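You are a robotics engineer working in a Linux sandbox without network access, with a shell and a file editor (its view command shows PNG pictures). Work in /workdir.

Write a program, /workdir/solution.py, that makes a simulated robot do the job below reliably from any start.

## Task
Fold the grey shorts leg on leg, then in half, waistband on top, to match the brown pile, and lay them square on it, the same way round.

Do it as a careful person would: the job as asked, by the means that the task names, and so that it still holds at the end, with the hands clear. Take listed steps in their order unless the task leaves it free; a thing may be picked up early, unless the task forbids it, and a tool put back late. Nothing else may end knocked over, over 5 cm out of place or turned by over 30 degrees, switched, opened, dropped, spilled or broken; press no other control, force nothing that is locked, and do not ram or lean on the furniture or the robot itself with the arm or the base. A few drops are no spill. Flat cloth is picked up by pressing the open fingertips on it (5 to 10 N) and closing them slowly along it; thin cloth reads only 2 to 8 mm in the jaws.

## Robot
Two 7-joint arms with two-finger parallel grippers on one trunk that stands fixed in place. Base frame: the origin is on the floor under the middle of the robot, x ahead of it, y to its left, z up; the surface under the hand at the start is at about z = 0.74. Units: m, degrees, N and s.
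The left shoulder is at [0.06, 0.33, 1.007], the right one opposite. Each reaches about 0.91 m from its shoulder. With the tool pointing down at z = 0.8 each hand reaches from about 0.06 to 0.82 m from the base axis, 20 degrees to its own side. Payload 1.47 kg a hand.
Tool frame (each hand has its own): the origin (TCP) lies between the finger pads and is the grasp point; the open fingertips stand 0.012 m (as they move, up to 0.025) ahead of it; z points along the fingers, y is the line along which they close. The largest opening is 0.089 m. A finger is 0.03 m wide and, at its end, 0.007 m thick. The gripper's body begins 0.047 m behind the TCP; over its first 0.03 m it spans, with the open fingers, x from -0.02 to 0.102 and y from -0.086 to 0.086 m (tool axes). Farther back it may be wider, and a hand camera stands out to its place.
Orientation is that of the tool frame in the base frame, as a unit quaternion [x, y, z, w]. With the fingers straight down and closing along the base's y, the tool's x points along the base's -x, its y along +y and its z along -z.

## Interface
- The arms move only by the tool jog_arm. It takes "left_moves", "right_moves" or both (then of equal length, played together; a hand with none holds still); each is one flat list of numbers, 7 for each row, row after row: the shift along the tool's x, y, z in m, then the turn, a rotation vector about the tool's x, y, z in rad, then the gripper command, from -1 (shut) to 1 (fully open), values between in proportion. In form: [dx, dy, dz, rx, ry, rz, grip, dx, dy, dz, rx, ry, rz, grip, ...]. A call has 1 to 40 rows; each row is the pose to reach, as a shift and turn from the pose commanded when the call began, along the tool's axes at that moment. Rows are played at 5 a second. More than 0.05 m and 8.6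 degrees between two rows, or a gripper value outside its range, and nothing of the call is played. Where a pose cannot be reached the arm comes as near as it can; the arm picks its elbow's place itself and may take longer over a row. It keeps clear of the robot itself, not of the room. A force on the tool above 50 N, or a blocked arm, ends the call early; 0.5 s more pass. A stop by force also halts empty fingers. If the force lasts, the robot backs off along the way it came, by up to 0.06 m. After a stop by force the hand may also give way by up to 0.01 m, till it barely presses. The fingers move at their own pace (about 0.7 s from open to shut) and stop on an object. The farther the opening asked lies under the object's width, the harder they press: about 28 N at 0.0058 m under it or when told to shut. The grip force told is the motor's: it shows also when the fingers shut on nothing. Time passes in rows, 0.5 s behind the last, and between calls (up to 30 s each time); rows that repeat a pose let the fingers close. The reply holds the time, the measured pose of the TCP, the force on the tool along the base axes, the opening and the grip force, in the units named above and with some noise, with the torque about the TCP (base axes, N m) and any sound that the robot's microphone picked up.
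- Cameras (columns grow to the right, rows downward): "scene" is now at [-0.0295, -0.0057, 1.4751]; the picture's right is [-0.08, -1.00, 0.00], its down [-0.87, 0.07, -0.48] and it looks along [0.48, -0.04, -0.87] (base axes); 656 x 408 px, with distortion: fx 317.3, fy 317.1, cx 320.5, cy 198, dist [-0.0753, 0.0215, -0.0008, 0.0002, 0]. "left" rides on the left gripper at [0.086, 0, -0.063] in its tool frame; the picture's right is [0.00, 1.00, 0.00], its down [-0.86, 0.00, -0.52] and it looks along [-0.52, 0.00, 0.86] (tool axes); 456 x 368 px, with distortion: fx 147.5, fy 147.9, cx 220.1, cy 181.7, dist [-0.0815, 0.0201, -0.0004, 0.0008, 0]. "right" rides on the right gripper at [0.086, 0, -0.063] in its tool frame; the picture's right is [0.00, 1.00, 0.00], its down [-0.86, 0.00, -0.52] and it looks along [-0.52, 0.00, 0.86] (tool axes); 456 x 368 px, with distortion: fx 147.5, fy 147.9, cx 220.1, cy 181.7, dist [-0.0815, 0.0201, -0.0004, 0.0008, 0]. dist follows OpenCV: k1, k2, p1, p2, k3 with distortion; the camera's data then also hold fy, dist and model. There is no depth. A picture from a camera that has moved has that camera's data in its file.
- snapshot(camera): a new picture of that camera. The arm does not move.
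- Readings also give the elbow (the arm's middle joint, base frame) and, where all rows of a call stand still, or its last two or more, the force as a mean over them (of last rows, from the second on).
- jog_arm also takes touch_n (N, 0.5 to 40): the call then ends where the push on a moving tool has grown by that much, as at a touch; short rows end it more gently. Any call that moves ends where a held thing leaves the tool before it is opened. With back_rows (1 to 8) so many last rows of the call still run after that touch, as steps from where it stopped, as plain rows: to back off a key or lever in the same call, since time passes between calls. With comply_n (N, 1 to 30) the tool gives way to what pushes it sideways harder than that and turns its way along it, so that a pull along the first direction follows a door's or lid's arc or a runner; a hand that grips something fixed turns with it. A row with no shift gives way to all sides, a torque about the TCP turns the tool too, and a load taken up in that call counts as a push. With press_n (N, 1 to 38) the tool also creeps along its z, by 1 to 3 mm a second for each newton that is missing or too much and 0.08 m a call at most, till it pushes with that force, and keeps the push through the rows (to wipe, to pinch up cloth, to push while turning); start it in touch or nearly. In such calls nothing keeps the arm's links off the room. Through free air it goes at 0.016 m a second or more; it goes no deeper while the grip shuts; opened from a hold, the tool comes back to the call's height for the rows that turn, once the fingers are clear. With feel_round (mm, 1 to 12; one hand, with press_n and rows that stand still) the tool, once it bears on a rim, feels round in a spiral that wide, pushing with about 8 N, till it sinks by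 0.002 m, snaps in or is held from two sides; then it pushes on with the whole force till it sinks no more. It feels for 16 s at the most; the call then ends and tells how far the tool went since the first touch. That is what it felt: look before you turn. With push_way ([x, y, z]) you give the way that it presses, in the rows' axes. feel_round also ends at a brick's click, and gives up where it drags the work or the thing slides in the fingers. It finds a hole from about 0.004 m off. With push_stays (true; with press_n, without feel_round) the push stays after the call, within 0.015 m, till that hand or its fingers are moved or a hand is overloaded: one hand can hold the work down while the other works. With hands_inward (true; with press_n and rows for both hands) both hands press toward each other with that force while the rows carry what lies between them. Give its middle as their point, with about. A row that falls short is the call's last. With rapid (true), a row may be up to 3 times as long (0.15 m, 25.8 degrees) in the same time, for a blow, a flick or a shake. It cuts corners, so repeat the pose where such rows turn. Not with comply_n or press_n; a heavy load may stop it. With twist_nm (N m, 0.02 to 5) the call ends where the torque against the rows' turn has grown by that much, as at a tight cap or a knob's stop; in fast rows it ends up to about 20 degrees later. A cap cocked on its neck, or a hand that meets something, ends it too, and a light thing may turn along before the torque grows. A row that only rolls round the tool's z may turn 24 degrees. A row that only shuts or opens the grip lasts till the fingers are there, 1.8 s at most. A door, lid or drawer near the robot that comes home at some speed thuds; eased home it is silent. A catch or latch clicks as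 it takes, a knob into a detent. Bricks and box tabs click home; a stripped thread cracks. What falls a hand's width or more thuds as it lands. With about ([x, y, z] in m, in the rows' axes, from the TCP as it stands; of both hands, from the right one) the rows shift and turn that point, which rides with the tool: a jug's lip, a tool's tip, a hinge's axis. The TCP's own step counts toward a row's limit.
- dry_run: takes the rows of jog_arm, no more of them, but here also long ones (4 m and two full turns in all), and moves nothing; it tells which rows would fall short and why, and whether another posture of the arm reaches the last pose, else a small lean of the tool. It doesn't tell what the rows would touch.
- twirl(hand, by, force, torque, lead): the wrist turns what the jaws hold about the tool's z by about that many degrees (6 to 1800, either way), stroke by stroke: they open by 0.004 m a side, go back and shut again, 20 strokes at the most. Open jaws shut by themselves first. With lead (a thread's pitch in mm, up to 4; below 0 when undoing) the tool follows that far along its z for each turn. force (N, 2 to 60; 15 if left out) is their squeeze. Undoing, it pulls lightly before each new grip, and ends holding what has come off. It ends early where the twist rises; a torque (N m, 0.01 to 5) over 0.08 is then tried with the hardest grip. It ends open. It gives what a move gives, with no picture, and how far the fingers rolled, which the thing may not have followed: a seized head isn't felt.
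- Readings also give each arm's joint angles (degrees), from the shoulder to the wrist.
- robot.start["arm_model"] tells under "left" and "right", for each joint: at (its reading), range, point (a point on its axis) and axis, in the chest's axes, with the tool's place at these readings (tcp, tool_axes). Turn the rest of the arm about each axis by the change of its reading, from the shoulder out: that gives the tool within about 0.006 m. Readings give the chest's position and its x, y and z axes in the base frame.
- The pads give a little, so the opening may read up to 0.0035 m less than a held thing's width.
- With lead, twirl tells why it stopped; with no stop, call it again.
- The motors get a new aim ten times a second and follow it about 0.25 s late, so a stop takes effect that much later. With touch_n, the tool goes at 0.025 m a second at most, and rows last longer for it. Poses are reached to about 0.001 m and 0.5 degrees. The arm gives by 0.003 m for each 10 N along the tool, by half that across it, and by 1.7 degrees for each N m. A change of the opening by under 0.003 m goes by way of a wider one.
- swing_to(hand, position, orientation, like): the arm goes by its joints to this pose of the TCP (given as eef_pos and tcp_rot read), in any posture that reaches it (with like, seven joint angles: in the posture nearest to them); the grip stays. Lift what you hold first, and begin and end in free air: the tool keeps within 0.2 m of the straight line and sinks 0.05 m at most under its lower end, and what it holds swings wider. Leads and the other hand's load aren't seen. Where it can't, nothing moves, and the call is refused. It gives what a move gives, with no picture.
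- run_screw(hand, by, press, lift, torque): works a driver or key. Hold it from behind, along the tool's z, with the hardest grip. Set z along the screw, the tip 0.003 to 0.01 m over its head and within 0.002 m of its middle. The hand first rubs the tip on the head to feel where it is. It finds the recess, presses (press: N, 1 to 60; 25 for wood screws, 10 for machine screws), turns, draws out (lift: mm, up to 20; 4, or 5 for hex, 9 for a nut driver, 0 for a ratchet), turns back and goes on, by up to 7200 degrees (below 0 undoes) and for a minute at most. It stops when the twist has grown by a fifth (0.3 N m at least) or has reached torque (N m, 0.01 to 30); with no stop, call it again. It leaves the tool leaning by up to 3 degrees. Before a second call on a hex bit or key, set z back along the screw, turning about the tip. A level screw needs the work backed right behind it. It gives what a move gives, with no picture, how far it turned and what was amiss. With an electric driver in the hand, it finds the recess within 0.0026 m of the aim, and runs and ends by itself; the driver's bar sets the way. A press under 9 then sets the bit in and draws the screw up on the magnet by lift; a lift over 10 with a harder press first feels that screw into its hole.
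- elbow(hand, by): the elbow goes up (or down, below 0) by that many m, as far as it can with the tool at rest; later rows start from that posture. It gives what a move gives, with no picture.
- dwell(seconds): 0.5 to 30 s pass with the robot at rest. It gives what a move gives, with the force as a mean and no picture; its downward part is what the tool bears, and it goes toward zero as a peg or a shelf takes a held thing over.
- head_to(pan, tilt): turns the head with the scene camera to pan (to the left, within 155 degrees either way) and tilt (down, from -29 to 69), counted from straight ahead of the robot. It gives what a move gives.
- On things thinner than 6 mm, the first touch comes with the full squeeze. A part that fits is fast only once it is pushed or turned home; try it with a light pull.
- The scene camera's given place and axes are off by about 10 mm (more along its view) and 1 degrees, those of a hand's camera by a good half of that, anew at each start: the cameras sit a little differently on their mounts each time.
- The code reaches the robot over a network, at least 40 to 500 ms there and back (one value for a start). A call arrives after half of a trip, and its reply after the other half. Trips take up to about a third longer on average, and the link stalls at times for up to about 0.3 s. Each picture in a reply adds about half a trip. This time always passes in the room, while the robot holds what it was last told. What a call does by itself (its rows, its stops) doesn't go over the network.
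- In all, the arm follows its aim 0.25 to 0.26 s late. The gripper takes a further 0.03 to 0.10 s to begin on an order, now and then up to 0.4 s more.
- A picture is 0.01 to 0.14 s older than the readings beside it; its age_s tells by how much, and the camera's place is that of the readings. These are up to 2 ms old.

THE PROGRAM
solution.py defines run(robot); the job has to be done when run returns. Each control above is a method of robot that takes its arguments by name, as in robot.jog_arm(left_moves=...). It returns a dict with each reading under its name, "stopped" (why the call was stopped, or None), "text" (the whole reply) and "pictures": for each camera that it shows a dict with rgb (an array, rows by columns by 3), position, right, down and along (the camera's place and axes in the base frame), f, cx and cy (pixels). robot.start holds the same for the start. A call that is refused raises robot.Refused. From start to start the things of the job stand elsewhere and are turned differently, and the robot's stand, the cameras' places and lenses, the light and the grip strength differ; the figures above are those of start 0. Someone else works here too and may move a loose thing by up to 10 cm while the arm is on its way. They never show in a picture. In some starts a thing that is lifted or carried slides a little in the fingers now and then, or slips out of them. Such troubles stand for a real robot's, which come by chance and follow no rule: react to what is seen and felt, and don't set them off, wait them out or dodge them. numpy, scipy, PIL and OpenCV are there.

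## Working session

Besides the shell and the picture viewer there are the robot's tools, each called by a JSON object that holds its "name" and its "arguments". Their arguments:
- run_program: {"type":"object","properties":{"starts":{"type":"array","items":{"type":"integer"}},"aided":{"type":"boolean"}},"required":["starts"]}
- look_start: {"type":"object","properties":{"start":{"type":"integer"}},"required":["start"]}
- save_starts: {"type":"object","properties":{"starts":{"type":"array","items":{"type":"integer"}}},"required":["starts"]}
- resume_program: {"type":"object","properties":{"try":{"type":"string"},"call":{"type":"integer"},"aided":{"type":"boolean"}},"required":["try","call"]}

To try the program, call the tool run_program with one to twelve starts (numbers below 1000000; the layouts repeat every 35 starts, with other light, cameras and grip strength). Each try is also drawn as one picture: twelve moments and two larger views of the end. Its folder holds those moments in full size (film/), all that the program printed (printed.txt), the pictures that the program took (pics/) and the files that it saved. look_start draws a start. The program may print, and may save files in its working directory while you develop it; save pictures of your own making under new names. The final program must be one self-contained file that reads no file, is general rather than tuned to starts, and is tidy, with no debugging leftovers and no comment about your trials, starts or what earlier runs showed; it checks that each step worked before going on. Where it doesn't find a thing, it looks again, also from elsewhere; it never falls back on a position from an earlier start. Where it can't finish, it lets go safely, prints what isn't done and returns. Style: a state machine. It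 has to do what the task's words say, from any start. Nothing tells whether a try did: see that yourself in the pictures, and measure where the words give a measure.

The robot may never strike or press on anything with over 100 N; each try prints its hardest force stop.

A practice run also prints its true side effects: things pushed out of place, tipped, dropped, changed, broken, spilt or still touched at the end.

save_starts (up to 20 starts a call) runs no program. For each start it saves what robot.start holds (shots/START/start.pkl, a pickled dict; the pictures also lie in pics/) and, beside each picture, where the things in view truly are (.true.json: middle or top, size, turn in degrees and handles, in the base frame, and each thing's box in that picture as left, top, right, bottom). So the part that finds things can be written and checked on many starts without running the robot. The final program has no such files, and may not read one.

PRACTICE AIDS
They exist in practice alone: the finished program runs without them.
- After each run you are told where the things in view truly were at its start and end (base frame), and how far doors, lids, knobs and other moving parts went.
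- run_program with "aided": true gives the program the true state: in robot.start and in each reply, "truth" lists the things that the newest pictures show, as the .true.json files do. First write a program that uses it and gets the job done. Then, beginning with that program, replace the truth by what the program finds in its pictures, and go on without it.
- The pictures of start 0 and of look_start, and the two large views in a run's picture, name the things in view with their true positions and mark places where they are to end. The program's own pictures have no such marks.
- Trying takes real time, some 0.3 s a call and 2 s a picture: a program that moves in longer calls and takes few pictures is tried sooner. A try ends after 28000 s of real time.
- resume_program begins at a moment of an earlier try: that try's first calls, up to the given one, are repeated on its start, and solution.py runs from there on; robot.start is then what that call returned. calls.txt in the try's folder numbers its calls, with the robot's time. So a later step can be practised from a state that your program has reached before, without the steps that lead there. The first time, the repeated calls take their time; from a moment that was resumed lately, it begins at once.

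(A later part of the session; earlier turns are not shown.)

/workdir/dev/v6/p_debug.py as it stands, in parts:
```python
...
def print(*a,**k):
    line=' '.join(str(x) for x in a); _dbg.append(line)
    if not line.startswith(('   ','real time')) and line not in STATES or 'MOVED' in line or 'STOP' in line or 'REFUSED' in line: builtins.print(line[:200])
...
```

```bash
cd /workdir && python3 -c "
from PIL import Image
import glob
d='runs/027_start390/'
fs=[d+'film/04_58s.png',d+'film/05_77s.png',d+'film/06_92s.png',d+'film/07_115s.png',d+'film/08_127s.png',d+'film/11_196s.png']
ims=[Image.open(f).convert('RGB') for f in fs]
print([i.size for i in ims])
W=Image.new('RGB',(1500,1000))
for k,i in enumerate(ims):
    w,h=i.size
    box=(int(w*.3),int(h*.05),int(w*.3)+int(h*.65),int(h*.7)) if k<5 else (int(w*.5),int(h*.05),int(w*.5)+int(h*.65),int(h*.7))
    W.paste(i.crop(box).resize((500,500),Image.LANCZOS),((k%3)*500,(k//3)*500))
W.save('out/s390_a.png')
ims=[Image.open(d+'pics/'+f).convert('RGB') for f in ('084_right.png','098_right.png','108_right.png')]
W=Image.new('RGB',(456*3,368))
for k,i in enumerate(ims): W.paste(i,(456*k,0))
W.resize((456*3*5//4,368*5//4),Image.LANCZOS).save('out/s390_b.png')
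"; cat dev/build.sh; cat dev/p_debug.py | head -80; cat dev/faults.py | head -60
```

```text
[(640, 400), (640, 400), (640, 400), (640, 400), (640, 400), (640, 400)]
#!/bin/bash
cd /workdir; cat dev/p_head.py dev/p_vision.py dev/p_motion.py dev/p_job.py > dev/clean.py
if [ "$1" == clean ]; then cp dev/clean.py solution.py; else cat dev/clean.py dev/p_debug.py $1 > solution.py; fi
python3 -c "import runpy; runpy.run_path('solution.py')" && echo built; date

# ======== development wrapper ========
import pickle, time, traceback
np.set_printoptions(precision=3,suppress=True,linewidth=200)
RESUME=None; exp=None
import builtins
_dbg=[]
def print(*a,**k):
    line=' '.join(str(x) for x in a); _dbg.append(line)
    if not line.startswith(('   ','real time')) and line not in STATES or 'MOVED' in line or 'STOP' in line or 'REFUSED' in line: builtins.print(line[:200])
def grey_truth(t):
    if not t: return None
    for x in (t['things'] if isinstance(t,dict) else t):
        if 'grey' in x['name']: return x
class Spy:
    def __init__(s,r): s._r=r; s.start=r.start; s.Refused=r.Refused; s.n=0; s.log=[]; s.seen={}; s.t0=time.time()
    def __getattr__(s,k):
        f=getattr(s._r,k)
        def g(**a):
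            try: o=f(**a)
            except s.Refused as e:
                s.n+=1; print(f"   [{s.n}] {k} REFUSED {e}"); raise
            s.n+=1
            t=o.get('truth'); t=(t['things'] if isinstance(t,dict) else t) or []
            for x in t:
                if 'grey' not in x['name']:
                    key=(x['name'],round(x['centre'][2],2)); old=s.seen.get(key)
                    if old is None or np.linalg.norm(np.subtract(old,x['centre']))>0.003:
                        print('       THING' if old is None else '       MOVED',x['name'],x['centre'],x.get('yaw')); s.seen[key]=x['centre']
            if 'left_eef_pos' in o:
                s.log.append((s.n,k,{x:y for x,y in o.items() if x not in('pictures','text')}))
                st=o['stopped']; st='' if not st else ('touch' if 'as much as was asked' in st else 'STOP '+st)
                extra=[l for l in o['text'].split('\n') if not l.startswith(('t:','left_','right_','chest','head','left joints','right joints')) and 'as much as was asked' not in l and l.strip()]
                print(f"   [{s.n}] {k} t={o['t']} "+' | '.join(f"{h[0].upper()} {np.array(o[h+'_eef_pos'])} o={o[h+'_opening']*1000:.1f}/{o[h+'_finger_force']:.0f} F={np.round(o[h+'_contact_force'],0)}" for h in HANDS if h+'_moves' in a or k!='jog_arm'),st,*extra)
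            else:
                s.log.append((s.n,k,{**{x:y for x,y in a.items() if 'moves' not in x},'truth':o.get('truth')}))
                print(f"   [{s.n}] {k} {a if k!='dry_run' else o['text']}")
                x=grey_truth(o.get('truth'))
                if x and a.get('camera')=='scene': print('       truth',x['centre'],'own',x['own_corners'],'neck',x['neck'],'top',x['top_z'],'open',x['lies_open'])
            return o
        return g
def plain(v):
    if isinstance(v,Rot): return ('Rot',v.as_quat())
    if hasattr(v,'__dataclass_fields__'): return ('DC',type(v).__name__,{k:plain(x) for k,x in v.__dict__.items()})
    if isinstance(v,dict): return {k:plain(x) for k,x in v.items()}
    if isinstance(v,TopView) or callable(v): return None
    return v
def unplain(v):
    if isinstance(v,tuple) and len(v) and isinstance(v[0],str):
        if v[0]=='Rot': return Rot.from_quat(v[1])
        if v[0]=='DC':
            o=object.__new__(globals()[v[1]]); o.__dict__.update({k:unplain(x) for k,x in v[2].items()}); return o
    if isinstance(v,dict): return {k:unplain(x) for k,x in v.items()}
    return v
def dump(job,spy):
    return {'job':plain({k:v for k,v in job.__dict__.items() if k not in('robot','arms') and not callable(v)}),'holding':set(job.arms.holding),'opening':dict(job.arms.opening),'n':spy.n}
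def run(robot):
    spy=Spy(robot)
    if RESUME:
        st,last,model=RESUME[1]; spy.start={**last,'arm_model':model}; spy.n=st['n']; spy.log.append((spy.n,'resume',last))
    job=Job(spy); states=[]
    for name in [n for n in dir(Job) if n in STATES]:
        def wrapf(f,name=name):
            def g():
                states.append((name,dump(job,spy))); r=f()
                if name=='survey':
                    if job.open: print('    open',job.open.frame,job.open.hem,job.open.waist,job.table.z)
                    if job.half: print('    half',job.half.frame)
                if name=='measure_pile' and job.pile: print('    pile',job.pile.frame,job.pile.length,job.pile.width,job.pile_z)
                return r
            g.__name__=name; return g
        setattr(job,name,wrapf(getattr(job,name)))
    if RESUME:
        job.__dict__.update({k:v for k,v in unplain(st['job']).items() if k not in STATES}); job.arms.holding=st['holding']; job.arms.opening=st['opening']
        job.prepare=getattr(job,RESUME[0])
    try:
        if exp: exp(job)
        else: job.run()
    finally:
        pickle.dump({'log':spy.log,'states':states,'model':spy.start['arm_model'],'start':{k:v for k,v in spy.start.items() if k!='pictures'}},open('log.pkl','wb'))

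def slip(state,hand,share):
    f=getattr(Job,state); play=Arms.play; flag={'on':False,'done':False}
    def g(self):
        flag['on']=not flag['done']; return f(self)
    g.__name__=state; setattr(Job,state,g)
    def p(self,rows,**o):
        if not flag['on']: return play(self,rows,**o)
        flag['on']=False; flag['done']=True; k=int(len(rows[hand])*share)
        play(self,{h:r[:k] for h,r in rows.items()},**o); print('FAULT slip')
        pose=self.pose(hand); play(self,{hand:[(pose,0.04)]*3+[(pose.shifted([0,0,0.02]),0.04)]*3+[(pose,0)]*5})
        play(self,{h:r[k:] for h,r in rows.items()},**o)
    Arms.play=p
def once(state,change):
    f=getattr(Job,state); flag={'done':False}
    def g(self):
        if not flag['done']: flag['done']=True; change(self); print('FAULT',state)
        return f(self)
    g.__name__=state; setattr(Job,state,g)
def pile_off(dx,dy,turn):
    def c(j):
        p=j.pile; F=Frame(p.frame.origin+[dx,dy],p.frame.yaw+turn); j.pile=Packet(F,F.world(p.frame.local(p.outline)),p.length,p.width)
    once('carry',c)
def open_off(state,dx,dy):
    def c(j):
        o=j.open; d=np.array([dx,dy]); j.open=OpenShorts(Frame(o.frame.origin+d,o.frame.yaw),o.outline+d,{h:o.hem[h]+d for h in HANDS},{h:o.waist[h]+d for h in HANDS})
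    once(state,c)
def top_only():
    global BOTH_LEGS
    BOTH_LEGS=0.05; u=Arms.unpinch
    def g(self,*a):
        global BOTH_LEGS
        BOTH_LEGS=0.0058; u(self,*a)
    Arms.unpinch=g
def blind():
    def c(j):
        global HEAD_POSES
        HEAD_POSES=((70,40),)+HEAD_POSES[1:]
    once('survey',c)
```

View /workdir/out/s390_a.png

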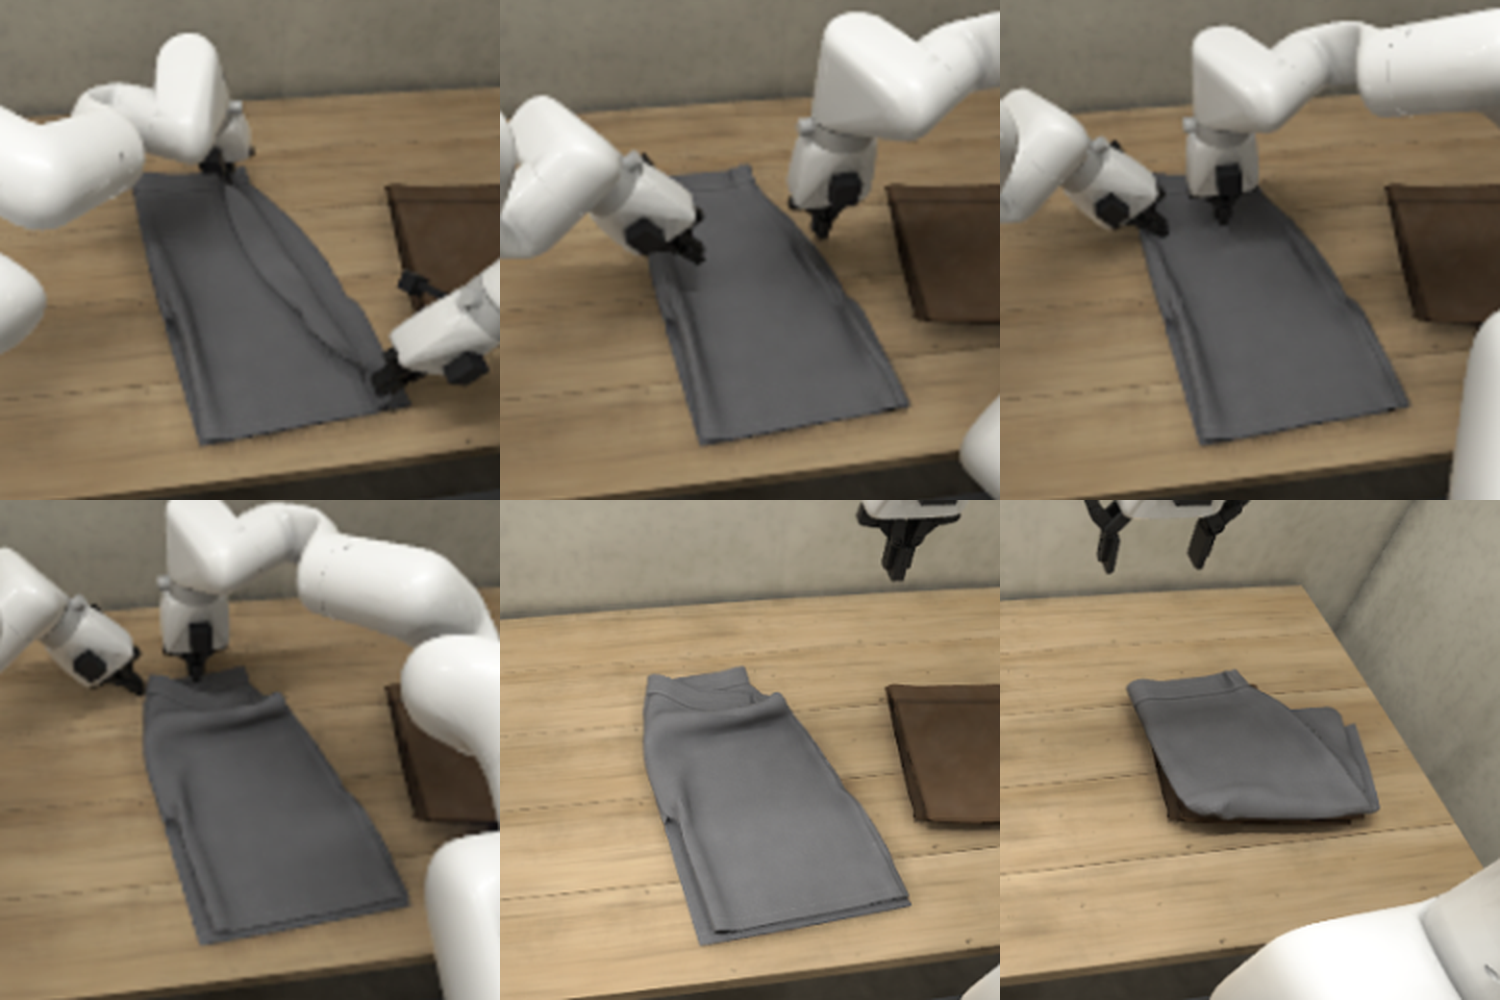

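View /workdir/out/s390_b.png

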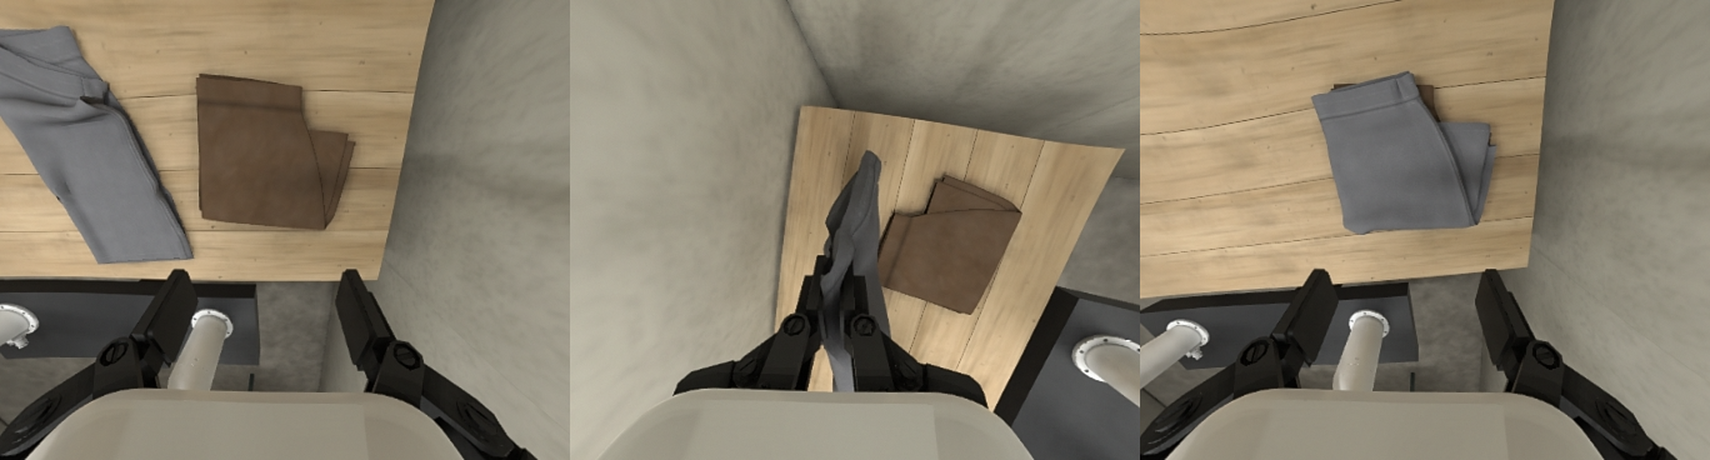

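```bash
cd /workdir && sed -n 80,140p dev/p_debug.py; echo ------; cat dev/res.py; echo -----; cat dev/x1.py; echo -----; cat dev/_extra.py; echo ----; cat dev/pr.sh; ls -ld --time-style=full-iso runs/02[3-7]* | awk '{print $7,$9}' | tail -50; nproc
```

```text
        pickle.dump({'log':spy.log,'states':states,'model':spy.start['arm_model'],'start':{k:v for k,v in spy.start.items() if k!='pictures'}},open('log.pkl','wb'))
        print('real time',time.time()-spy.t0); open('debug.txt','w').write('\n'.join(_dbg)+'\n')
STATES='prepare survey take_hem take_waist fold_legs smooth measure_pile take_middle lift carry lay inspect'.split()
------
"""res.py RUN STATE[#k] [exp.py]: solution.py that restores the job's state and goes on (or runs exp(job))."""
import sys,pickle,base64,zlib,subprocess
run,state=sys.argv[1:3]; k=0
at=None
if '@' in state: state,at=state.split('@')
if '#' in state: state,k=state.split('#'); k=int(k)
d=pickle.load(open(f'/workdir/{run}/log.pkl','rb'))
st=[s for n,s in d['states'] if n==state][k]
if at: st={**st,'n':int(at)}
last=[x for x in d['log'] if x[0]<=st['n'] and 'left_eef_pos' in x[2]]
last=last[-1][2] if last else d['start']
if at: st['opening']={h:last[h+'_opening'] if last[h+'_opening']>0.012 else 0 for h in('left','right')}
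last={k:v for k,v in last.items() if k!='truth'}
blob=base64.b64encode(zlib.compress(pickle.dumps((st,last,d['model'])))).decode()
src=f'''
import base64,zlib
RESUME=("{state}",pickle.loads(zlib.decompress(base64.b64decode("{blob}"))))
'''+(open(sys.argv[3]).read() if len(sys.argv)>3 else '')
open('/workdir/dev/_extra.py','w').write(src)
subprocess.run(['/workdir/dev/build.sh','dev/_extra.py'])
print('resume',run,'call',st['n'])
-----
def exp(job):
    arms, half, frame = job.arms, job.half, job.half.frame
    job.top_length = (half.length / 2 + job.pile.length) / 2
    u = -job.top_length - LOOP
    left, right = half.edges(u)
    places = {"left": left - SIDE_INSET, "right": right + SIDE_INSET}
    poses = {h: arms.level_jaws(h, frame.at(u, places[h], job.table_z + 0.03), frame.yaw - 90) for h in HANDS}
    arms.move({h: [poses[h].shifted([0, 0, 0.13]), poses[h]] for h in HANDS}, opening=0.085)
    arms.touch(HANDS, job.table_z - 0.02)
    job.view('right')
    o=0.085
    for k,o2 in enumerate((0.055,0.025,0.0)):
        arms.play({h:[(arms.pose(h),o)]*(4 if k==0 else 1)+[(arms.pose(h),x) for x in np.linspace(o,o2,6)] for h in HANDS},press_n=7); o=o2
        job.view('right')
    arms.holding=set(HANDS)
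    arms.move({h:arms.pose(h).shifted([0,0,0.05]) for h in HANDS},speed=0.1)
    job.view('right'); job.view('left')
    arms.move({h:arms.pose(h).shifted([0,0,0.26]) for h in HANDS},speed=0.12)
    job.view('right'); job.view('scene')
-----

import base64,zlib
RESUME=("smooth",pickle.loads(zlib.decompress(base64.b64decode("eJzt3HmUXFW5NvDOSETAgIi5+RQa5EJExXiVQQFPa9BCIpMg5iqQdJIKFb7Q3XY6EJChUYEg7SWYQhBFApFJEMMcY6AaRERAbGZCCHRGgjiEKyjidOvsc569mV69a33rXc+37n1+f0Ce9FBVb9W7zz777JPe4eetHtISnFwf1zfsmM6p9fwPI4/tnNPRMzv8ecTsadWOar1vm445x3adsOvkaZ3d1V2PnTOrZ2Z7d3f7CfW+zSZ3V6d1dszu6Z4zrae+oN43InxnvW+TjunFtyyoT2w5vT5hyNT6mfXP1MdNHDJx5On12pv6RkzvOaGrmv/I0Bl71s+aV3x1WN+QvesHHnjg/n9vCv+Z2NJTn3rWhPFdHzzjsR1fmNHYbdX5F947vbfxibuH178y7nONG65qv7dxwjnZCVvudu6ftzu8sar3pXOrlS9m9eaP9Q2fVZ3RU6+Nqr05fxK1zV/5FN7W/KW3PPDiAzfNm54t2vWgj14w4vjGihPe/+TMX8zOdrlr/k+X7j4nO2Xt8Frn3h1Z78a1l86btn/xS0d0zzy69o9+67631tZ+fnwlG3HSuRfcuWJq475GdcJuV7Rnxy/b/dGx75zXmLSob+eHtutsrP/w89du/8uTG/lvndM3oqd96qxmrYfuO6FZxsNCCG9MT2fX6x/sgBeGHNA17Ix6bau+oVM/8Mr6nfRG9ft4/80jW0REREREREREREREREREREREREREREREREREREREREREREREREREREREREREREREREREREREREREREREREREREREREREREREREREREREREREREREREREREREREREREREREREREREROT/yRCR/4nYjWVgl0XEBbuxDOyyiLhgN5aBXRYRF+zGMrDLIuKC3VgGdllEXLAby8Aui4gLdmMZ2GURccFuLAO7LCIu2I1lYJdFxAW7sQzssoi4YDeWgV0WERfsxjKwyyLigt1YBnZZRFywG8vALouIC3ZjGdhlEXHBbiwDuywiLtiNZWCXRcQFu7EM7LKIuGA3loFdFhEX7MYysMsi4oLdWAZ2WURcsBvLwC6LiAt2YxnYZRFxwW4sA7ssIi7YjWVgl0XEBbuxDOyyiLhgN5aBXRYRF+zGMrDLIuKC3VgGdllEXLAby8Aui4gLdmMZ2GURccFuLAO7LCIu2I1lYJdFxAW7sQzssoi4YDeWgV0WERfsxjKwyyLigt1YBnZZRFywG8vALouIC3ZjGdhlEXHBbiwDuywiLtiNZWCXRcQFu7EM7LKIuGA3loFdFhEX7MYysMsi4oLdWAZ2WURcsBvLwC6LiAt2YxnYZRFxwW4sA7ssIi7YjWVgl0XEBbuxDOyyiLhgN5aBXRYRF+zGMrDLIuKC3VgGdllEXLAby8Aui4gLdmMZ2GURccFuLAO7LCIu2I1lYJdFxAW7sQzssoi4YDeWgV0WERfsxjKwyyLigt1YBnZZRFywG8vALouIC3ZjGdhlEXHBbiwDuywiLtiNZWCXRcQFu7EM7LKIuGA3loFdFhEX7MYysMsi4oLdWAZ2WURcsBvLwC6LiAt2YxnYZRFxwW4sA7ssIi7YjWVgl0XEBbuxDOyyiLhgN5aBXRYRF+zGMrDLIuKC3VgGdllEXLAby8Aui4gLdmMZ2GURccFuLAO7LCIu2I1lYJdFxAW7sQzssoi4YDeWgV0WERfsxjKwyyLigt1YBnZZRFywG8vALouIC3ZjGdhlEXHBbiwDuywiLtiNZWCXRcQFu7EM7LKIuGA3loFdFhEX7MYysMsi4oLdWAZ2WURcsBvLwC6LiAt2YxnYZRFxwW4sA7ssIi7YjWVgl0XEBbuxDOyyiLhgN5aBXRYRF+zGMrDLIuKC3VgGdllEXLAby8Aui4gLdmMZ2GURccFuLAO7LCIu2I1lYJdFxAW7sQzssoi4YDeWgV0WERfsxjKwyyLigt1YBnZZRFywG8vALouIC3ZjGdhlEXHBbiwDuywiLtiNZWCXRcQFu7EM7LKIuGA3loFdFhEX7MYysMsi4oLdWAZ2WURcsBvLwC6LiAt2YxnYZRFxwW4sA7ssIi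7YjWVgl0XEBbuxDOyyiLhgN5aBXRYRF+zGMrDLIuKC3VgGdllEXLAby8Aui4gLdmMZ2GURccFuLAO7LCIu2I1lYJdFxAW7sQzssoi4YDeWgV0WERfsxjKwyyLigt1YBnZZRFywG8vALouIC3ZjGdhlEXHBbiwDuywiLtiNZWCXRcQFu7EM7LKIuGA3loFdFhEX7MYysMsi4oLdWAZ2WURcsBvLwC6LiAt2YxnYZRFxwW4sA7ssIi7YjWVgl0XEBbuxDOyyiLhgN5aBXRYRF+zGMrDLIuKC3VgGdllEXLAby8Aui4gLdmMZ2GURccFuLAO7LCIu2I1lYJdFxAW7sQzssoi4YDeWgV0WERfsxjKwyyLigt1YBnZZRFywG8vALouIC3ZjGdhlEXHBbiwDuywiLtiNZWCXRcQFu7EM7LKIuGA3loFdFhEX7MYysMsi4oLdWAZ2WURcsBvLwC6LiAt2YxnYZRFxwW4sA7ssIi7YjWVgl0XEBbuxDOyyiLhgN5aBXRYRF+zGMrDLIuKC3VgGdllEXLAby8Aui4gLdmMZ2GURccFuLAO7LCIu2I1lYJdFxAW7sQzssoi4YDeWgV0WERfsxjKwyyLigt1YBnZZRFywG8vALouIC3ZjGdhlEXHBbiwDuywiLtiNZWCXRcQFu7EM7LKIuGA3loFdFhEX7MYysMsi4oLdWAZ2WURcsBvLwC6LiAt2YxnYZRFxwW4sA7ssIi7YjWVgl0XEBbuxDOyyiLhgN5aBXRYRF+zGMrDLIuKC3VgGdllEXLAby8Aui4gLdmMZ2GURccFuLAO7LCIu2I1lYJdFxAW7sQzssoi4YDeWgV0WERfsxjKwyyLigt1YBnZZRFywG8vALouIC3ZjGdhlEXHBbiwDuywiLtiNZWCXRcQFu7EM7LKIuGA3loFdFhEX7MYysMsi4oLdWAZ2WURcsBvLwC6LiAt2YxnYZRFxwW4sA7ssIi7YjWVgl0XEBbuxDOyyiLhgN5aBXRYRF+zGMrDLIuKC3VgGdllEXLAby8Aui4gLdmMZ2GURccFuLAO7LCIu2I1lYJdFxAW7sQzssoi4YDeWgV0WERfsxjKwyyLigt1YBnZZRFywG8vALouIC3ZjGdhlEXHBbiwDuywiLtiNZWCXRcQFu7EM7LKIuGA3loFdFhEX7MYysMsi4oLdWAZ2WURcsBvLwC6LiAt2YxnYZRFxwW4sA7ssIi7YjWVgl0XEBbuxDOyyiLhgN5aBXRYRF+zGMrDLIuKC3VgGdllEXLAby8Aui4gLdmMZ2GURccFuLAO7LCIu2I1lYJdFxAW7sQzssoi4YDeWgV0WERfsxjKwyyLigt1YBnZZRFywG8vALouIC3ZjGdhlEXHBbiwDuywiLtiNZWCXRcQFu7EM7LKIuGA3loFdFhEX7MYysMsi4oLdWAZ2WURcsBvLwC6LiAt2YxnYZRFxwW4sA7ssIi7YjWVgl0XEBbuxDOyyiLhgN5aBXRYRF+zGMrDLIuKC3VgGdllEXLAby8Aui4gLdmMZ2GURccFuLAO7LCIu2I1lYJdFxAW7sQzssoi4YDeWgV0WERfsxjKwyyLigt1YBnZZRFywG8vALouIC3ZjGdhlEXHBbiwDuywiLtiNZWCXRcQFu7EM7LKIuGA3loFdFhEX7MYysMsi4oLdWAZ2WURcsBvLwC6LiAt2YxnYZRFxwW4sA7ssIi7YjWVgl0XEBbuxDOyyiLhgN5aBXRYRF+zGMrDLIuKC3VgGdllEXLAby8Aui4gLdmMZ2GURccFuLAO7LCIu2I1lYJdFxAW7sQzssoi4YDeWgV0WERfsxjKwyyLigt1YBnZZRFywG8vALouIC3ZjGdhlEXHBbiwDuywiLtiNZWCXRcQFu7EM7LKIuGA3loFdFhEX7MYysMsi4oLdWAZ2WURcsBvLwC6LiAt2YxnYZRFxwW4sA7ssIi7YjWVgl0XEBbuxDOyyiLhgN5aBXRYRF+zGMrDLIuKC3VgGdllEXLAby8Aui4gLdmMZ2GURccFuLAO7LCIu2I1lYJdFxAW7sQzssoi4YDeWgV0WERfsxjKwyyLigt1YBnZZRFywG8vALouIC3ZjGdhlEXHBbiwDuywiLtiNZWCXRcQFu7EM7LKIuGA3loFdFhEX7MYysMsi4oLdWAZ2WURcsBvLwC6LiAt2YxnYZRFxwW4sA7ssIi7YjWVgl0XEBbuxDOyyiLhgN5aBXRYRF+zGMrDLIuKC3VgGdllEXLAby8Aui4gLdmMZ2GURccFuLAO7LCIu2I1lYJdFxAW7sQzssoi4YDeWgV0WERfsxjKwyyLigt1YBnZZRFywG8vALouIC3ZjGdhlEXHBbiwDuywiLtiNZWCXRcQFu7EM7LKIuGA3loFdFhEX7MYysMsi4o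LdWAZ2WURcsBvLwC6LiAt2YxnYZRFxwW4sA7ssIi7YjSUiIiIiIiIiIiIiIiIiIiIiIiIiIiIiIiIiIiIiIiIiIiIiIiIiIiIiIiIiIiIiIiIiIiIiIiIiIiIiIiIiIiIiIiIiIiIiIiIiIiIiIiIiIiIiIiIiIiIiIiIiIiIiIiIiIiIiIiIiIiIiIiIiIiIiIiIiIiIiIiIiIiIiIiIiIiIiIiIi8r/VeS8dWvyh3lOf2jfkxHptZN/I2dPaZ7V31xfUa1v1DZ2xZ/2seWfWP1MfN3FYbZsDDzxw/783hf9MbGn+0IRRf5y+bNTDtzyT1c9oftecM+t9wzu7qh312rv7Nj2o+YdDa53dPbPrJ9fH9Y2Y0d1+bDX/yohPhj/lfzmys3vm0TOb3z+q9uaJLafXa5sXjzZk4tBmeNtZE0b/fOIeZ31sygPZ/muPmr39zKVZeK7DTmg/vl5p22LTP589dqA3f9hNOuf0zJrZUX39bzrg2OETh56R/7KPD3yypeXID99493G3/TIbfeoxy3oWPJ4NDRUYyJZ9+87Wxd0p15Zse/pzh6S89SNzn93pAyn3P//gAVNHpzxri/ddf9HvHot5zHvO3Gb5/SnfWVl14tbXptw1fa+nD/p6yu847bwJZ89K+e6LfnfFXRNT7ln6qc2Gvifl1scWde2zacr3/f6vD8999tGY546e1Hylj2aHr7ms+coGsh3zp3dFygP5rzsz5ZNm5FIe95X+ey75RMoPXzz2/St3TLm3Wb0xw1N+7/L7/3jomkdifvzFcUecc0fKX90q/4Upj2/+tpGnpfxkeJ9Tnlc79zcnZSl/qPluLNk25cFLPnFz8yXH3Hdb/gRT3nPFn045ZlnKa5vP7rJvP5x9/678gQay+Vtf23xHUt77A6OuecfnU97QfHcnfTjlev5xGZNyW/72/vGhmH8d3o6UL8jLd3PK++Yv97yUN+ZPryfl7+S/7tCU9/tgLuUXDvr6+R1bPZT97ar8gzeQLZz1zJ+bf4z5083qrRtI+aX8ZS9O+Xt35G9Iygc/nf/ClP+S/7YDUr5yzPDDt3hfyoftdlTzE5hyy2fyBnkg5ms68jc45Uln508w5eFX5i8k5cV5u9VSPiJvj0rKo/7W/Djv9ED2mfxlf2UguzH/+I1Mecoe4QXHvNlh+Rud8pL87ViU8vTy/8ijv188DvKyss7ItfJzg7x12VfIveU4gvx4d/6BTXl889M0fa+U560b2GHFn+6PeTAfXpakvGfersfdn11ePu/5+cd/t5Q35B+n3/8i5rb87bk+5Qvy/3WlvPG4vCFS3m9x/gTvi3lhczQbdU3KL+2QN0zKBze798VxKV+ZD0/P3Btzyy/zhkp5Ut4+01NenL87O6Q86kt5w92TvXxo8T5Nyct3ccpL8pd7VMqjd84bMuVa/utW/Dzm/m/lUh7zUN6wKXflw9s2Kd8dhou7Y24N43/Kc8N4n/JAGN9THhfG85/F3BvG75QfD+N1yuPD+JzyvDAe35UdWH5uB8P4m/KeYbxNeX4YX1PeEMbTn8bcFsbPlC8I42XKG8P4eGfM+4XxMOWFYfxL+aUw3qV8cBjffhLzlWE8S7nl5Xz8SnlSGK9SXhzGpztiHnV5Ph7dkV1a9vGUMP6kvCSMN3dkf/hr0fejw/hye7Z/OS7Uwnhye/bdctxA/s8rinEF+ZPluIN8YTkuIf/2kGLcQv54Oa4hf7Mc95B/VY6LyB8tx03kb5TjKvL6ctxF/kg5LiP/RzluI68ux3Xk3ctxH/lr5XEB+anyuIH8b+VxBfmM8riD/ER5XELetTxuIX+5PK4hP1oe95B3KY+LyKeUx03kB8vjKvJO5XEX+cTyuIx8f3ncRt6hPK73h/f19uy48riPfE85L0Detpw3IHeX8wrku8p5B/LYcl6C3FHOW5DvKOc1yNuU8x7kY8p5EfJt5bwJeatyXoU8o5x3IS8t52XIW5TzNuSp5bwO+eZy3oe8aTkvRD6qnDciX1/OK5FHlvNO5M+X81Lka8t5K/LQcl6LfHg570X+fjkvHhOOx7dnfzulmDcjfyb/uNyY8uXh7U355fzteDHlA8O4vDzmS/OXu0fKf8if3qSU989/3dyUvxvG/ZT/Mz9sLE35k+E4kfKF+WHrzyn/Nj/sveOJmD+eHzb3Sfmb4TiU8q/yw/YpKX80HLeeyLrCuNaffSM/fPenvD4frlal/JF8eBm6Iub/CMfFlFfn7Tsh5d3DcTTlr+XtcXrKT+Uf58tS/rf843fXiuzucJztz84Ix+mUn8jf3lFPxrxrOK4/mbWG+U9/9uW8fJ9K+dEwD0h5l/zpnf1kNjfMh/qzU8K84clsYZj/NLIH78s9mR0c5juNbKcwz3gya9kub+zbshMX5A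PqymxxmM+kPCXMX26NefTx+UBxa/z5/vA4y2LuCs97WXy81jD/+HF8PgOhrj+Oz7c3vE9L4+tBxusdH+YXS2M9BsPn6kexXsio5/zwuf1RrDcy3g9kvF9tYX6xJL6fyHi/kfF5QMbnBRmfp42hb5fEzxsyPo/I+Lwi4/OMjM/7wjCO3BL7ARn9gox+Qka/IaMfDw7j2i2xX5HRz8jod2SMB8gYL5AxnrTsn3/jzXG8QcZ4hIzxChnjGTLGu8XhOHBzHA+RMV4iYzxFxniLjPF4Sjgu3RTHa2SM58gY75FxPEDG8QIZxxNkHG+QcTwafWleqBvj8QoZxzNkHO+QcTxEjsfLcJy/MR1PyxyPt2WOx+Myx+N1mXE87wrzjhvi8R4Z8wFkzBeQMZ9AxnyjNcw/b4jzEWTMV5Axn0HGfAcZ8yFkzJcGwjzt+jifQsZ8CxnzMWTM15Axn0PGfK83zCOvj/NBZMwXkTGfRMZ8ExnzUWTMV5Exnx0f5tPXxfkuMubDyJgvI2M+jYz59mCYH1wX5+OvzfPD8WlxnL+3heNJyoPh+PHD9PVwvLg25oXh+PCDmFt+lQ9U18TfPyWM/1fH3B/Gwe/H3HphPi5dFXNvGE+vTM839O0VMbeF8eHymBeGz/VlMbe8Lf+cfS89fvi8LEqPH+p9aXr8n+b/vyQ9fnj9C9P3h9f73fT18Pq+k57PTfnruTA9fm/+/C9IPx+e7zfTz4fnV4/vT9tg/ny+EXPL1fnjz4+597n88frS10/Lf/+89PVt8t/31fT1a/Kf7035K/n3z005DKRdKV+f5ykpF+sne8d8afh6I+bLw8+n/KXw+1O+Mjx+zL1bhefXwOez5eTw/GPufSa8vvT1sK40P+a2p0J90ve/NdQv5v79Qn3Tz4fjzAXp528I70/6+Q3h/Us//87w/qavh8dfGHNreN8uSd8fns+lMU8J48qiBvqxJYxz34t54a7h8xlzWzgOXB7z4LTw+Y65Nzz/K2NuDcftq2LuD6/n+zFPCfOaq9Pjh3nWNenxh4X+TI8f1rOuTY+/Z+jv9PvD618c8+hifEiPV4wfDYxHi8P/U24pxrOYDy7G05gXhnrdEPPGM8LxIua24ngU8/xw3El5MNTzppjHF8f3mHtDfVMeeDTMT2JuLeZDMXcV860Gxtv+UP+URxfzxZinFPPNmBeHednSmFuK+WvMBxfz3ZgXhvcr5Y1fCPPlmNuK+XTM88P64K0xD4b3M+XxxXw95t7w/qY8cHWY7zdwfGktzgdi3rM4X4h5MLz/Kc8rzkdiHl+cz8T8eFgHuj3m3uJ8NOZxxfpBzAOh7inPLdaT0vMr1ptivjscV1PuKtarYh5TrGc1cDztD5+vlGvFeljMo4v1spiXFOtpMU8p1ttiHlWsx8W8uFivi3lSsZ4Xc0ux3hfzlcV6YMwHF+uFMb/05bCeGPPCYr0x5v2K9ciYN4bP888amE9cUKxnxtxWrHfGvGGXsB4a8/xivTTmPYv11JgHw+c/5XnFemzM44v12gbmN4+H84aUe4v13pjHFevBMQ+EfrmngfnS3GI9OebWYr25gfnV3eG86p4G5l/ImJ8hY/6GjPkdMuZ/yJgfImP+iMfH/BI5zj/LHOenZY7z1zLH+W2ZMf/F68X8GBnzZ2TMr5Ex/0bG/BwZ83dkzO+RMf9H/XF+gIzzB2ScXyDj/AMZ5yfIOH/B+43zG2Sc/yDj/AgZ50/IOL9CxvkXMs7P8HnD+Rsyzu+Qcf6HjPNDZJw/4vOM80tknH8i4/wUGeevyDi/Rcb5L/oH58fIOH9Gxvk1Ms6/kXF+jozzd2Sc36N/cf6PjPUBZKwfIGN9ARnrD8hYn8B4gfULZKxvxPGkXP9AxvoIMtZPMB5hfQUZ6y/IWJ9BxvoNMtZ3MN7F9Z8yx/WhMsf1ozJjfQkZ60/IWJ9CxvoVxlusbyFj/QsZ62PIWD/D+I31NuT7wzwg5R0+n/9hZRz/jwvXFVfG48M9+WH43JS3DedpK+PxpDsMpyvj8eaucN1yZTwejc2Hq62fiserjjDPeCoez+7I//rwlLcJ10Wfise/Y/KneX7Kt4V5ScpbhY/zU/H4OSNcd015af5xGft0zFuEdcuUp+ZvxxEp3xyu66a8af5yL0r5qDDvSfn68OuejsfzYeG8ZzDmH4T3NeXPhXlSykNC/6d8dbguPRjnC58Nn8OU/x7mVSlfFcaHlA8N15dT/mvoi8E4H7kizMNSPiSMHyn/OVy/HIzzmctCn6Z8UJi3pfynML6kvChc31sV8wFhHFkV50t/DPO8lC8J40/KE8P5/6o433oxjEcpXxzmhSl/KoxPq+J87ffhfDHli8J4lXIlzCNXxfne82H8Svnb4fwk5U+E4WJVnC/+Lsw7U/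5WGN9SnhDmy6vjfPM3YbxL+fww30z5Y2H8Wx3nq8+F+VnK54XxcHWc32bh71N+NoyPKS8I86PVcX68TxgvU34mPO7qOJ8+N4yfKe8V5ksprwtvx+o4Hz8nvM6UPxzG1zVx/r4mzKdS/noYb9fE+f4eoa4prwrj75p4fnB2mG+lvFsYj1N+OryPa+L5xVlhfE75g2E+tiaej6wM43XKZ4bPzZp4/vKBMH6nvCJMD9bE853Tw3ie8vvD5zTl5WF8XxvPl8IyyZiU3xfG+7Xx/Oqx0BcpnxbG/7XxfOw9Yb6X8iPheLA2nr+dGvo05XeH48PaeL73UJgPro3ngyeHv0955zAurI3njw+E40fKXwqHh7XxfPNfw/FkbTwf/WUYp1I+IRxf1sXz13eF+WTKvwjPc1083z0+jJspbx+OP+vi+fG9Yb65Lp4/zwnHo5S3C+P+uni+/fNwfEp5dpiProvn5+8Mx6t18fz9Z+E4k/IXw/FrXTzf/z/h45fyT8PxbF1cH+gM/18f1w/+JRzfUv5JmM+uj+sNx4b3OeW3h/nt+rg+cXs4/q2P6xf/N8x318f1jbeF42HKjfC81sf1kJnh+Lg+rpe8NcyHU741fA7Xx/WVo8Nxe31cf9kyHD9T/nGYL6+P6zXVcDxN+S1h/vxMXN/5UTi+pjwtzKdT3jwcb5+J60O3hHlGyu3h+Jvym8N8O+WbwvE45cnhfU35TeH4nPINYT6ecrH/M+VNwvw85evC8TvlL4T5esojwvF8Q8w/DJ+zDXH969/DuJLysHA8T/kH4Xi+Ia6ffS4czzfE9TVkrL8NCevGG+L6HDLW75CxvoeM9T/8PqwPImP9MD5+ub4YH79cf8TzxfokMtYvkbG+ideL9U9krI/GepTrp6gX1leRsf6KjPXZWO9y/RYZ67vIWP+NXy/Xh+PXy/Xj+PVyfRnvL9afYy7Xp2Mu169jLte3Yy7Xv2Mu18djLtfPYy7X15Gx/h6/Xq7Px6+X6/fx6+X6PjLW/+P3l9cHkHH9IP58eX0h/nx5/SH+fHl9Av2A6xfIuL6BjOsf8fvL6yPIuH6CjOsryLj+gozrM7Efy+s38fHL6zvx8cvrP/Hxy+tD6G9cP0LG9SVkXH9CxvWpOD6U16/i18vrW8i4/hW/v7w+hozraci4XoeM64XIuD6JjOuhyLjeivEM13ORcb0YGdevkXF9HBnX35FxvR8Z+wmQsV8BGfsh4vha7qdAxv4LZOzPwPiM/RzI2O+BjP0gyNgvgoz9JMjYb4KM/SjI2K+CjP0syNjvgoz9MPH5lftlkLHfJj7fcr8OMvYTxedf7rdCxv44HL+wHxIZ+yWRsZ8SGfstkbEfExn7NZGxnxMZ+z2RsR8UGftFkbGfFBn7TZGxHxUZ+1WRsZ8Vx2/sd0XGflhk7JeNx/tyPy0y9tsiYz8uMvbrImM/LzL2+yJjPzAy9gsjYz8xMvYbI2M/MjL2KyNjPzPmM9jvjIz90MjYL42M/dTI2G+NjP3YyNivjYz93MjY742M/eDI2C+OjP3kmJ9hvzky9qMjY786MvazI2O/OzL2wyNjv3ycD5b76ZGx3x4Z+/GRsV8fGfv5kbHfHxn3AyDjfgHMT3E/ATLuN0DG/QjIuF8BGfczION+B2TcD4GM+yWQcT8FMu63QMb9GMi4XwMZ93Mg434PZNwPgteP+0WQcT8JMu43iZ+X8joMMu5XiZ+f8joMMu53Qcb9MOgX3C+DjPtpkHG/DTLux8F4g/t14vhTXodBxv0+yLgfCBn3C2G8xv1EyLjfCN+P+5GQcb9SHL/K6zB4vbjfCfVExvuBjPMlZJxPIeN8CxnnY8g4X0PG+RwyzveQcT6IjPNFZJxPIuN8Exnno8g4X0XG+SwyzneRcT6MjPNlZJxPI+N8Gxnn48g4X8f9ZjifR8b5PjLWA3C/GtYLkLGegPvbsN6AjPUI3A+H9QpkrGfg/jmsdyBjPQT322G9BBnrKbg/D+styFiPwf18WK9BxnoO7v/Deg8y1oNwvyDWi5CxnoT7C7HehIz1KGSsV+H+RKxnIWO9CxnrYbi/EetlyFhPw/2QWG9DxnocMtbrcD8l1vOQsd6H+y+xHoiM9ULcr4n1RGSsNyJjPRL3e2K9EhnrmchY78T9olgPRcZ6KTLWU3G/KdZbkbEei/tTsV6LjPVcZKz3ImM9GPe7Yr0YGevJyFhvxv2yWI9Gxno1Mtazcb8t1ruRsR6O+3OxXo6M9XRkrLcjYz0e9/tivR4Z6/nIWO/H/cK4HoCM6wXIuJ6AjOsN08vrsrgegYzrFci4noGM6x1Lyuu4uB6CjOslyLiegozrLZu9u7jui+sxyLheg4zrOci43jOlvE6M60HI8XpRmeP1pDLH601lxvUoZFyvur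G87ozrWci43oWM62HIuF6GjOtpyLjeNuqh4jo2rsch43odMq7nIeN6HzKuByLjeuER5XVxXE9ExvVGZFyPRMb1SmRcz0TG9U5kXA9FxvXSxeV1eFxPRcb1VmRcj0XG9VpkXM9FxvVeZFwPRsb1YmRcT0aO93+UGdejkXG9GhnXs5FxvRsZ18ORcb0cGdfTkXG9HRnX45FxvX74ycW+BVzPn1TuW8D1fmTsB7im3MeA/QItOxf7GLCfABn7DQ4r9zVgPwIy9itcWe5zwH4GZOx3QMZ+iL+Uf4/9EsjYT4GM/RbI2I+BjP0ayNjPgYz9HsjYD4KM/SLI2E+CjP0myNiPgoz9KsjYz4KM/S7I2A+DjP0yyNhPg4z9NsjYj3NwWWfs10HGfh5k7PdBxn4gZOwXQsZ+ImTsN0LGfiRk7FdCxn4mZOx3QsZ+KGTsl0LGfipk7LdCxn4sZOzXQsZ+LmTs90LGfjBk7BdDxn4yZOw3Q8Z+NGTsV0PGfjZk7HdDxn44ZOyXQ8Z+OmTst0PGfjxk7NdDxn4+ZOz3Q8Z+wO+VfYv9gsjYT4iM/YbI2I+IjP2LyNgPiYz9mcjYn4qM/bjI2H+MjP3VyNhfjoz99Mi4nwAZ918g4/5sZNy/jYz7vZFx/zsy/j0AZPz7B8jx36soM/79C2T8ex7I+PdO8P4go9/x771g/ETG+IuM8RoZ4zsyxn9kHC/weDie4Os4PiNjvoCM+Qky5kPImH8hYz6HjPlh8e/h1KrH5v+eTm2s/Q/p4Ik+fev6jz9YfyL8YG17+/vnhwI/mPWE/9/TyL9/Tt+I49tnzu75Z49VHESfydrDh+Hhf/pYh5cXHReHTQnXFI8V/jWhWvusGfUD+4Z3zZxVbf5/ZP7/ySc2/zSie+b0o/O/Gj67q72j+f9Rs6ozeiZXO6Y3/7zp7J5q1+zJ0zs7qvWJLXP6Nql1zpo+s+Po+jn5vxTUVe3I/xxeQyW75LnTt11yyK9r28c/zukb0lGfuN2c/B8o2mR2T2dXVzX/pUN66pW2g0/I3+YL+zYrHq06Y3JX5+z6kfVxlWzwzPcM3exTSyvZA9lJvzm3NruSPX/FO9df+PB7q+V390zrmtzd2VN898bigmElqy3oWXbMKS9XsilTD3jw+av+Ev+m2rdV+LFpnR097dN6Js/o7J5WDT/cGMQPPxRGow9WWkrVvi3Cz+SP1tn9xTnl9393ySH5S0t/yOonrqpcu/WX8NRQk2YNHjhwr1/sdmXflsXvaf5ltbt86Er2828Vr7744jGdMzt6Wts7jp5VLUrQNr74eqV/03DUmlHp3778m7ZJC4pn2sBTbvss/tBafHO1b9OiqLOmdh5fFGnJpBP2WX7qtEr2yBaHDx+zYE4le+Ghz59+5oKnqn2bd888uvaad+ChP7znmGceObrSuPfiz357n03urmS/br3z25etOSx++6vegt+iGAvXTfnYWXt8utL4csf5Xz/o6b0qjQeWHrVbdtJvq31vLX7uDd6D5eUry+KbMYj34C3FD736Tci+WpS80rgKP/lVvAnls3vFu/DSwvnvG9y8b6vyN73x21B+9XXvQ/xw9bftVLwP2R/KN6Rt+qKy6vv2Ft/T9ml88954/m8uaxvfiMbV/WN3X/3cOyqNR8b1PTPsh82avfC1J3704r/fWO3bNX/TWsNzmN3aPmtW5/Gt7a09c7o7Wtunds7pae2pVVt7Ojtn7Ty79cTWzhnFB2VG+eD90+PndlqtOruntflezuyZ2dlRvI5d8ged8L5KNhZ/2PiOCe+97MS5zc9K8f3tc4vX/KqXjW5IbZF/Of5t/L5G+Wtf8+X0YOVPN59drdo+vbU50Ly3tWfmrOLz078dPtsHlN8XRozheT3CP242tL38xgmn5J+07Sr9O55zxLgX7zin0rbniG3zv6q0HXl38Rls2/LarfNPQ6XtkKI1m+/UjPA31eZQ13xvq3iV/dXB8o0r/xCeff+R5bNvO7L3FX/7xt87Ct87Y+E//d7P9eN72/7R9zafZVf+EYjvxbVorke2LV78q96Lf/blBSvPb/byhmZLD/vhLc++5U+V7MHZpz224oV5xZevu6f/K1t1XND88hOH/Mv9m0xu/qGltuLsa75YfHn5s6sWn7Vw5+YfNnbO3PfoPSvZwCfzH3/xv/Xlp+b//fwdew6rZCs+99Grdz9xdCW7c4famx4+b0zzRQ5vnzszft5e9zGrNDa+4kU01hY/Vsk2PPXgvPu79nrNa7z91su2/M7gcZVs2Y/edel3jr+w0vhdftzoXlz89MDK94+9+Lbjm8PUz1Z/ue2W3kp2/XnhiRdf/vXj+w689apdmkPVsUe8fM3yZqke6Ttl3I5vnlt8+cH8Rz7U0fzpSz/4nS1uGzRa4X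U90XyNI2fPmjm96KqzCtW+Yc2Bs25U55Tiraz2vSlv88mv7MhGPMqhp15dgtd22j97lrG+1Tn5BKA5SIWj+A/DmLLX8vLg89atiw7K/lB+yNqOenveXftVsv5Fj226T9f3msfxMc0+POLdlf6pj4c/VGvX/f/dX7Wlr+2sxj/uLOPLi27+xCXN7ml+efmpU2++9uRmZy0OB8niyzedGVqv0nh49y0/NPxXE5tffmmPG5ufoeLLj5967zc+8u6fVRo/GXHoTm+//bZKdu/zH2v9Qv/Y/9aXn2xc94Xmp6bSWHb2hPNOG/mvlayx+VcPGPKRBc2X9xOzqbJXNdXKfEa198XNQ/v+fW/79AWTX/3yGtcPhGN5pbHoVzccvfBPb6pkv1tz6B/vX/724stP7/+uD/c/99tK9lw5BjTam6+y+ZuKJ/js+399+CO/vLr5THf51vjbNv9NpbHiijPu2Kn3ovKnm3OKiUfe1/zp37w84W9HfOPVB5DXfcZf8XGt3feKbqrd/8bVaFyUd/xxP6/WBl7bP+lXvvEh6w375x89oXx2vet/ASoRJFw="))))
BRUSH=0.0105
----
#!/bin/bash
sed -e "s/'corners'.*'top_z'/top/" -e 's/STOP stopped in row \([0-9]*\) (\([a-z]*\) hand): the force on the tool changed.*/touch row \1 \2/' $1/printed.txt | cut -c1-${2:-230}
13:34:01.261171966 runs/023_start362
13:32:59.461169707 runs/023_start363
13:38:31.105181828 runs/023_start364
13:34:41.253173427 runs/023_start365
13:34:39.273173355 runs/023_start366
13:35:03.901174255 runs/023_start367
13:35:55.885176155 runs/023_start368
13:34:05.577172123 runs/023_start369
13:34:40.349173394 runs/023_start370
13:33:16.449170328 runs/023_start371
13:34:43.065173494 runs/023_start372
13:34:42.925618720 runs/023_start373
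13:56:12.245220612 runs/024_start374
13:55:04.581218139 runs/024_start375
13:55:54.634744640 runs/024_start376
13:57:31.505223509 runs/024_start377
13:49:17.333205447 runs/024_start378
13:56:06.917220417 runs/024_start379
13:56:01.569220222 runs/024_start380
13:56:37.685221542 runs/024_start381
13:55:10.069218340 runs/024_start382
13:56:29.373221238 runs/024_start383
13:57:54.221224339 runs/024_start384
14:09:48.909250461 runs/025_start378
14:23:20.997280142 runs/026_start378
14:43:29.065324296 runs/027_start385
14:43:42.273324778 runs/027_start387
14:44:01.697325488 runs/027_start390
14:42:50.533322887 runs/027_start397
14:46:16.085330400 runs/027_start403
14:44:28.221326458 runs/027_start404
14:45:35.877328930 runs/027_start409
14:43:15.133323786 runs/027_start410
14:45:17.137328246 runs/027_start412
14:42:38.493322447 runs/027_start413
14:44:02.073325502 runs/027_start414
14:44:59.105327586 runs/027_start448
2
```

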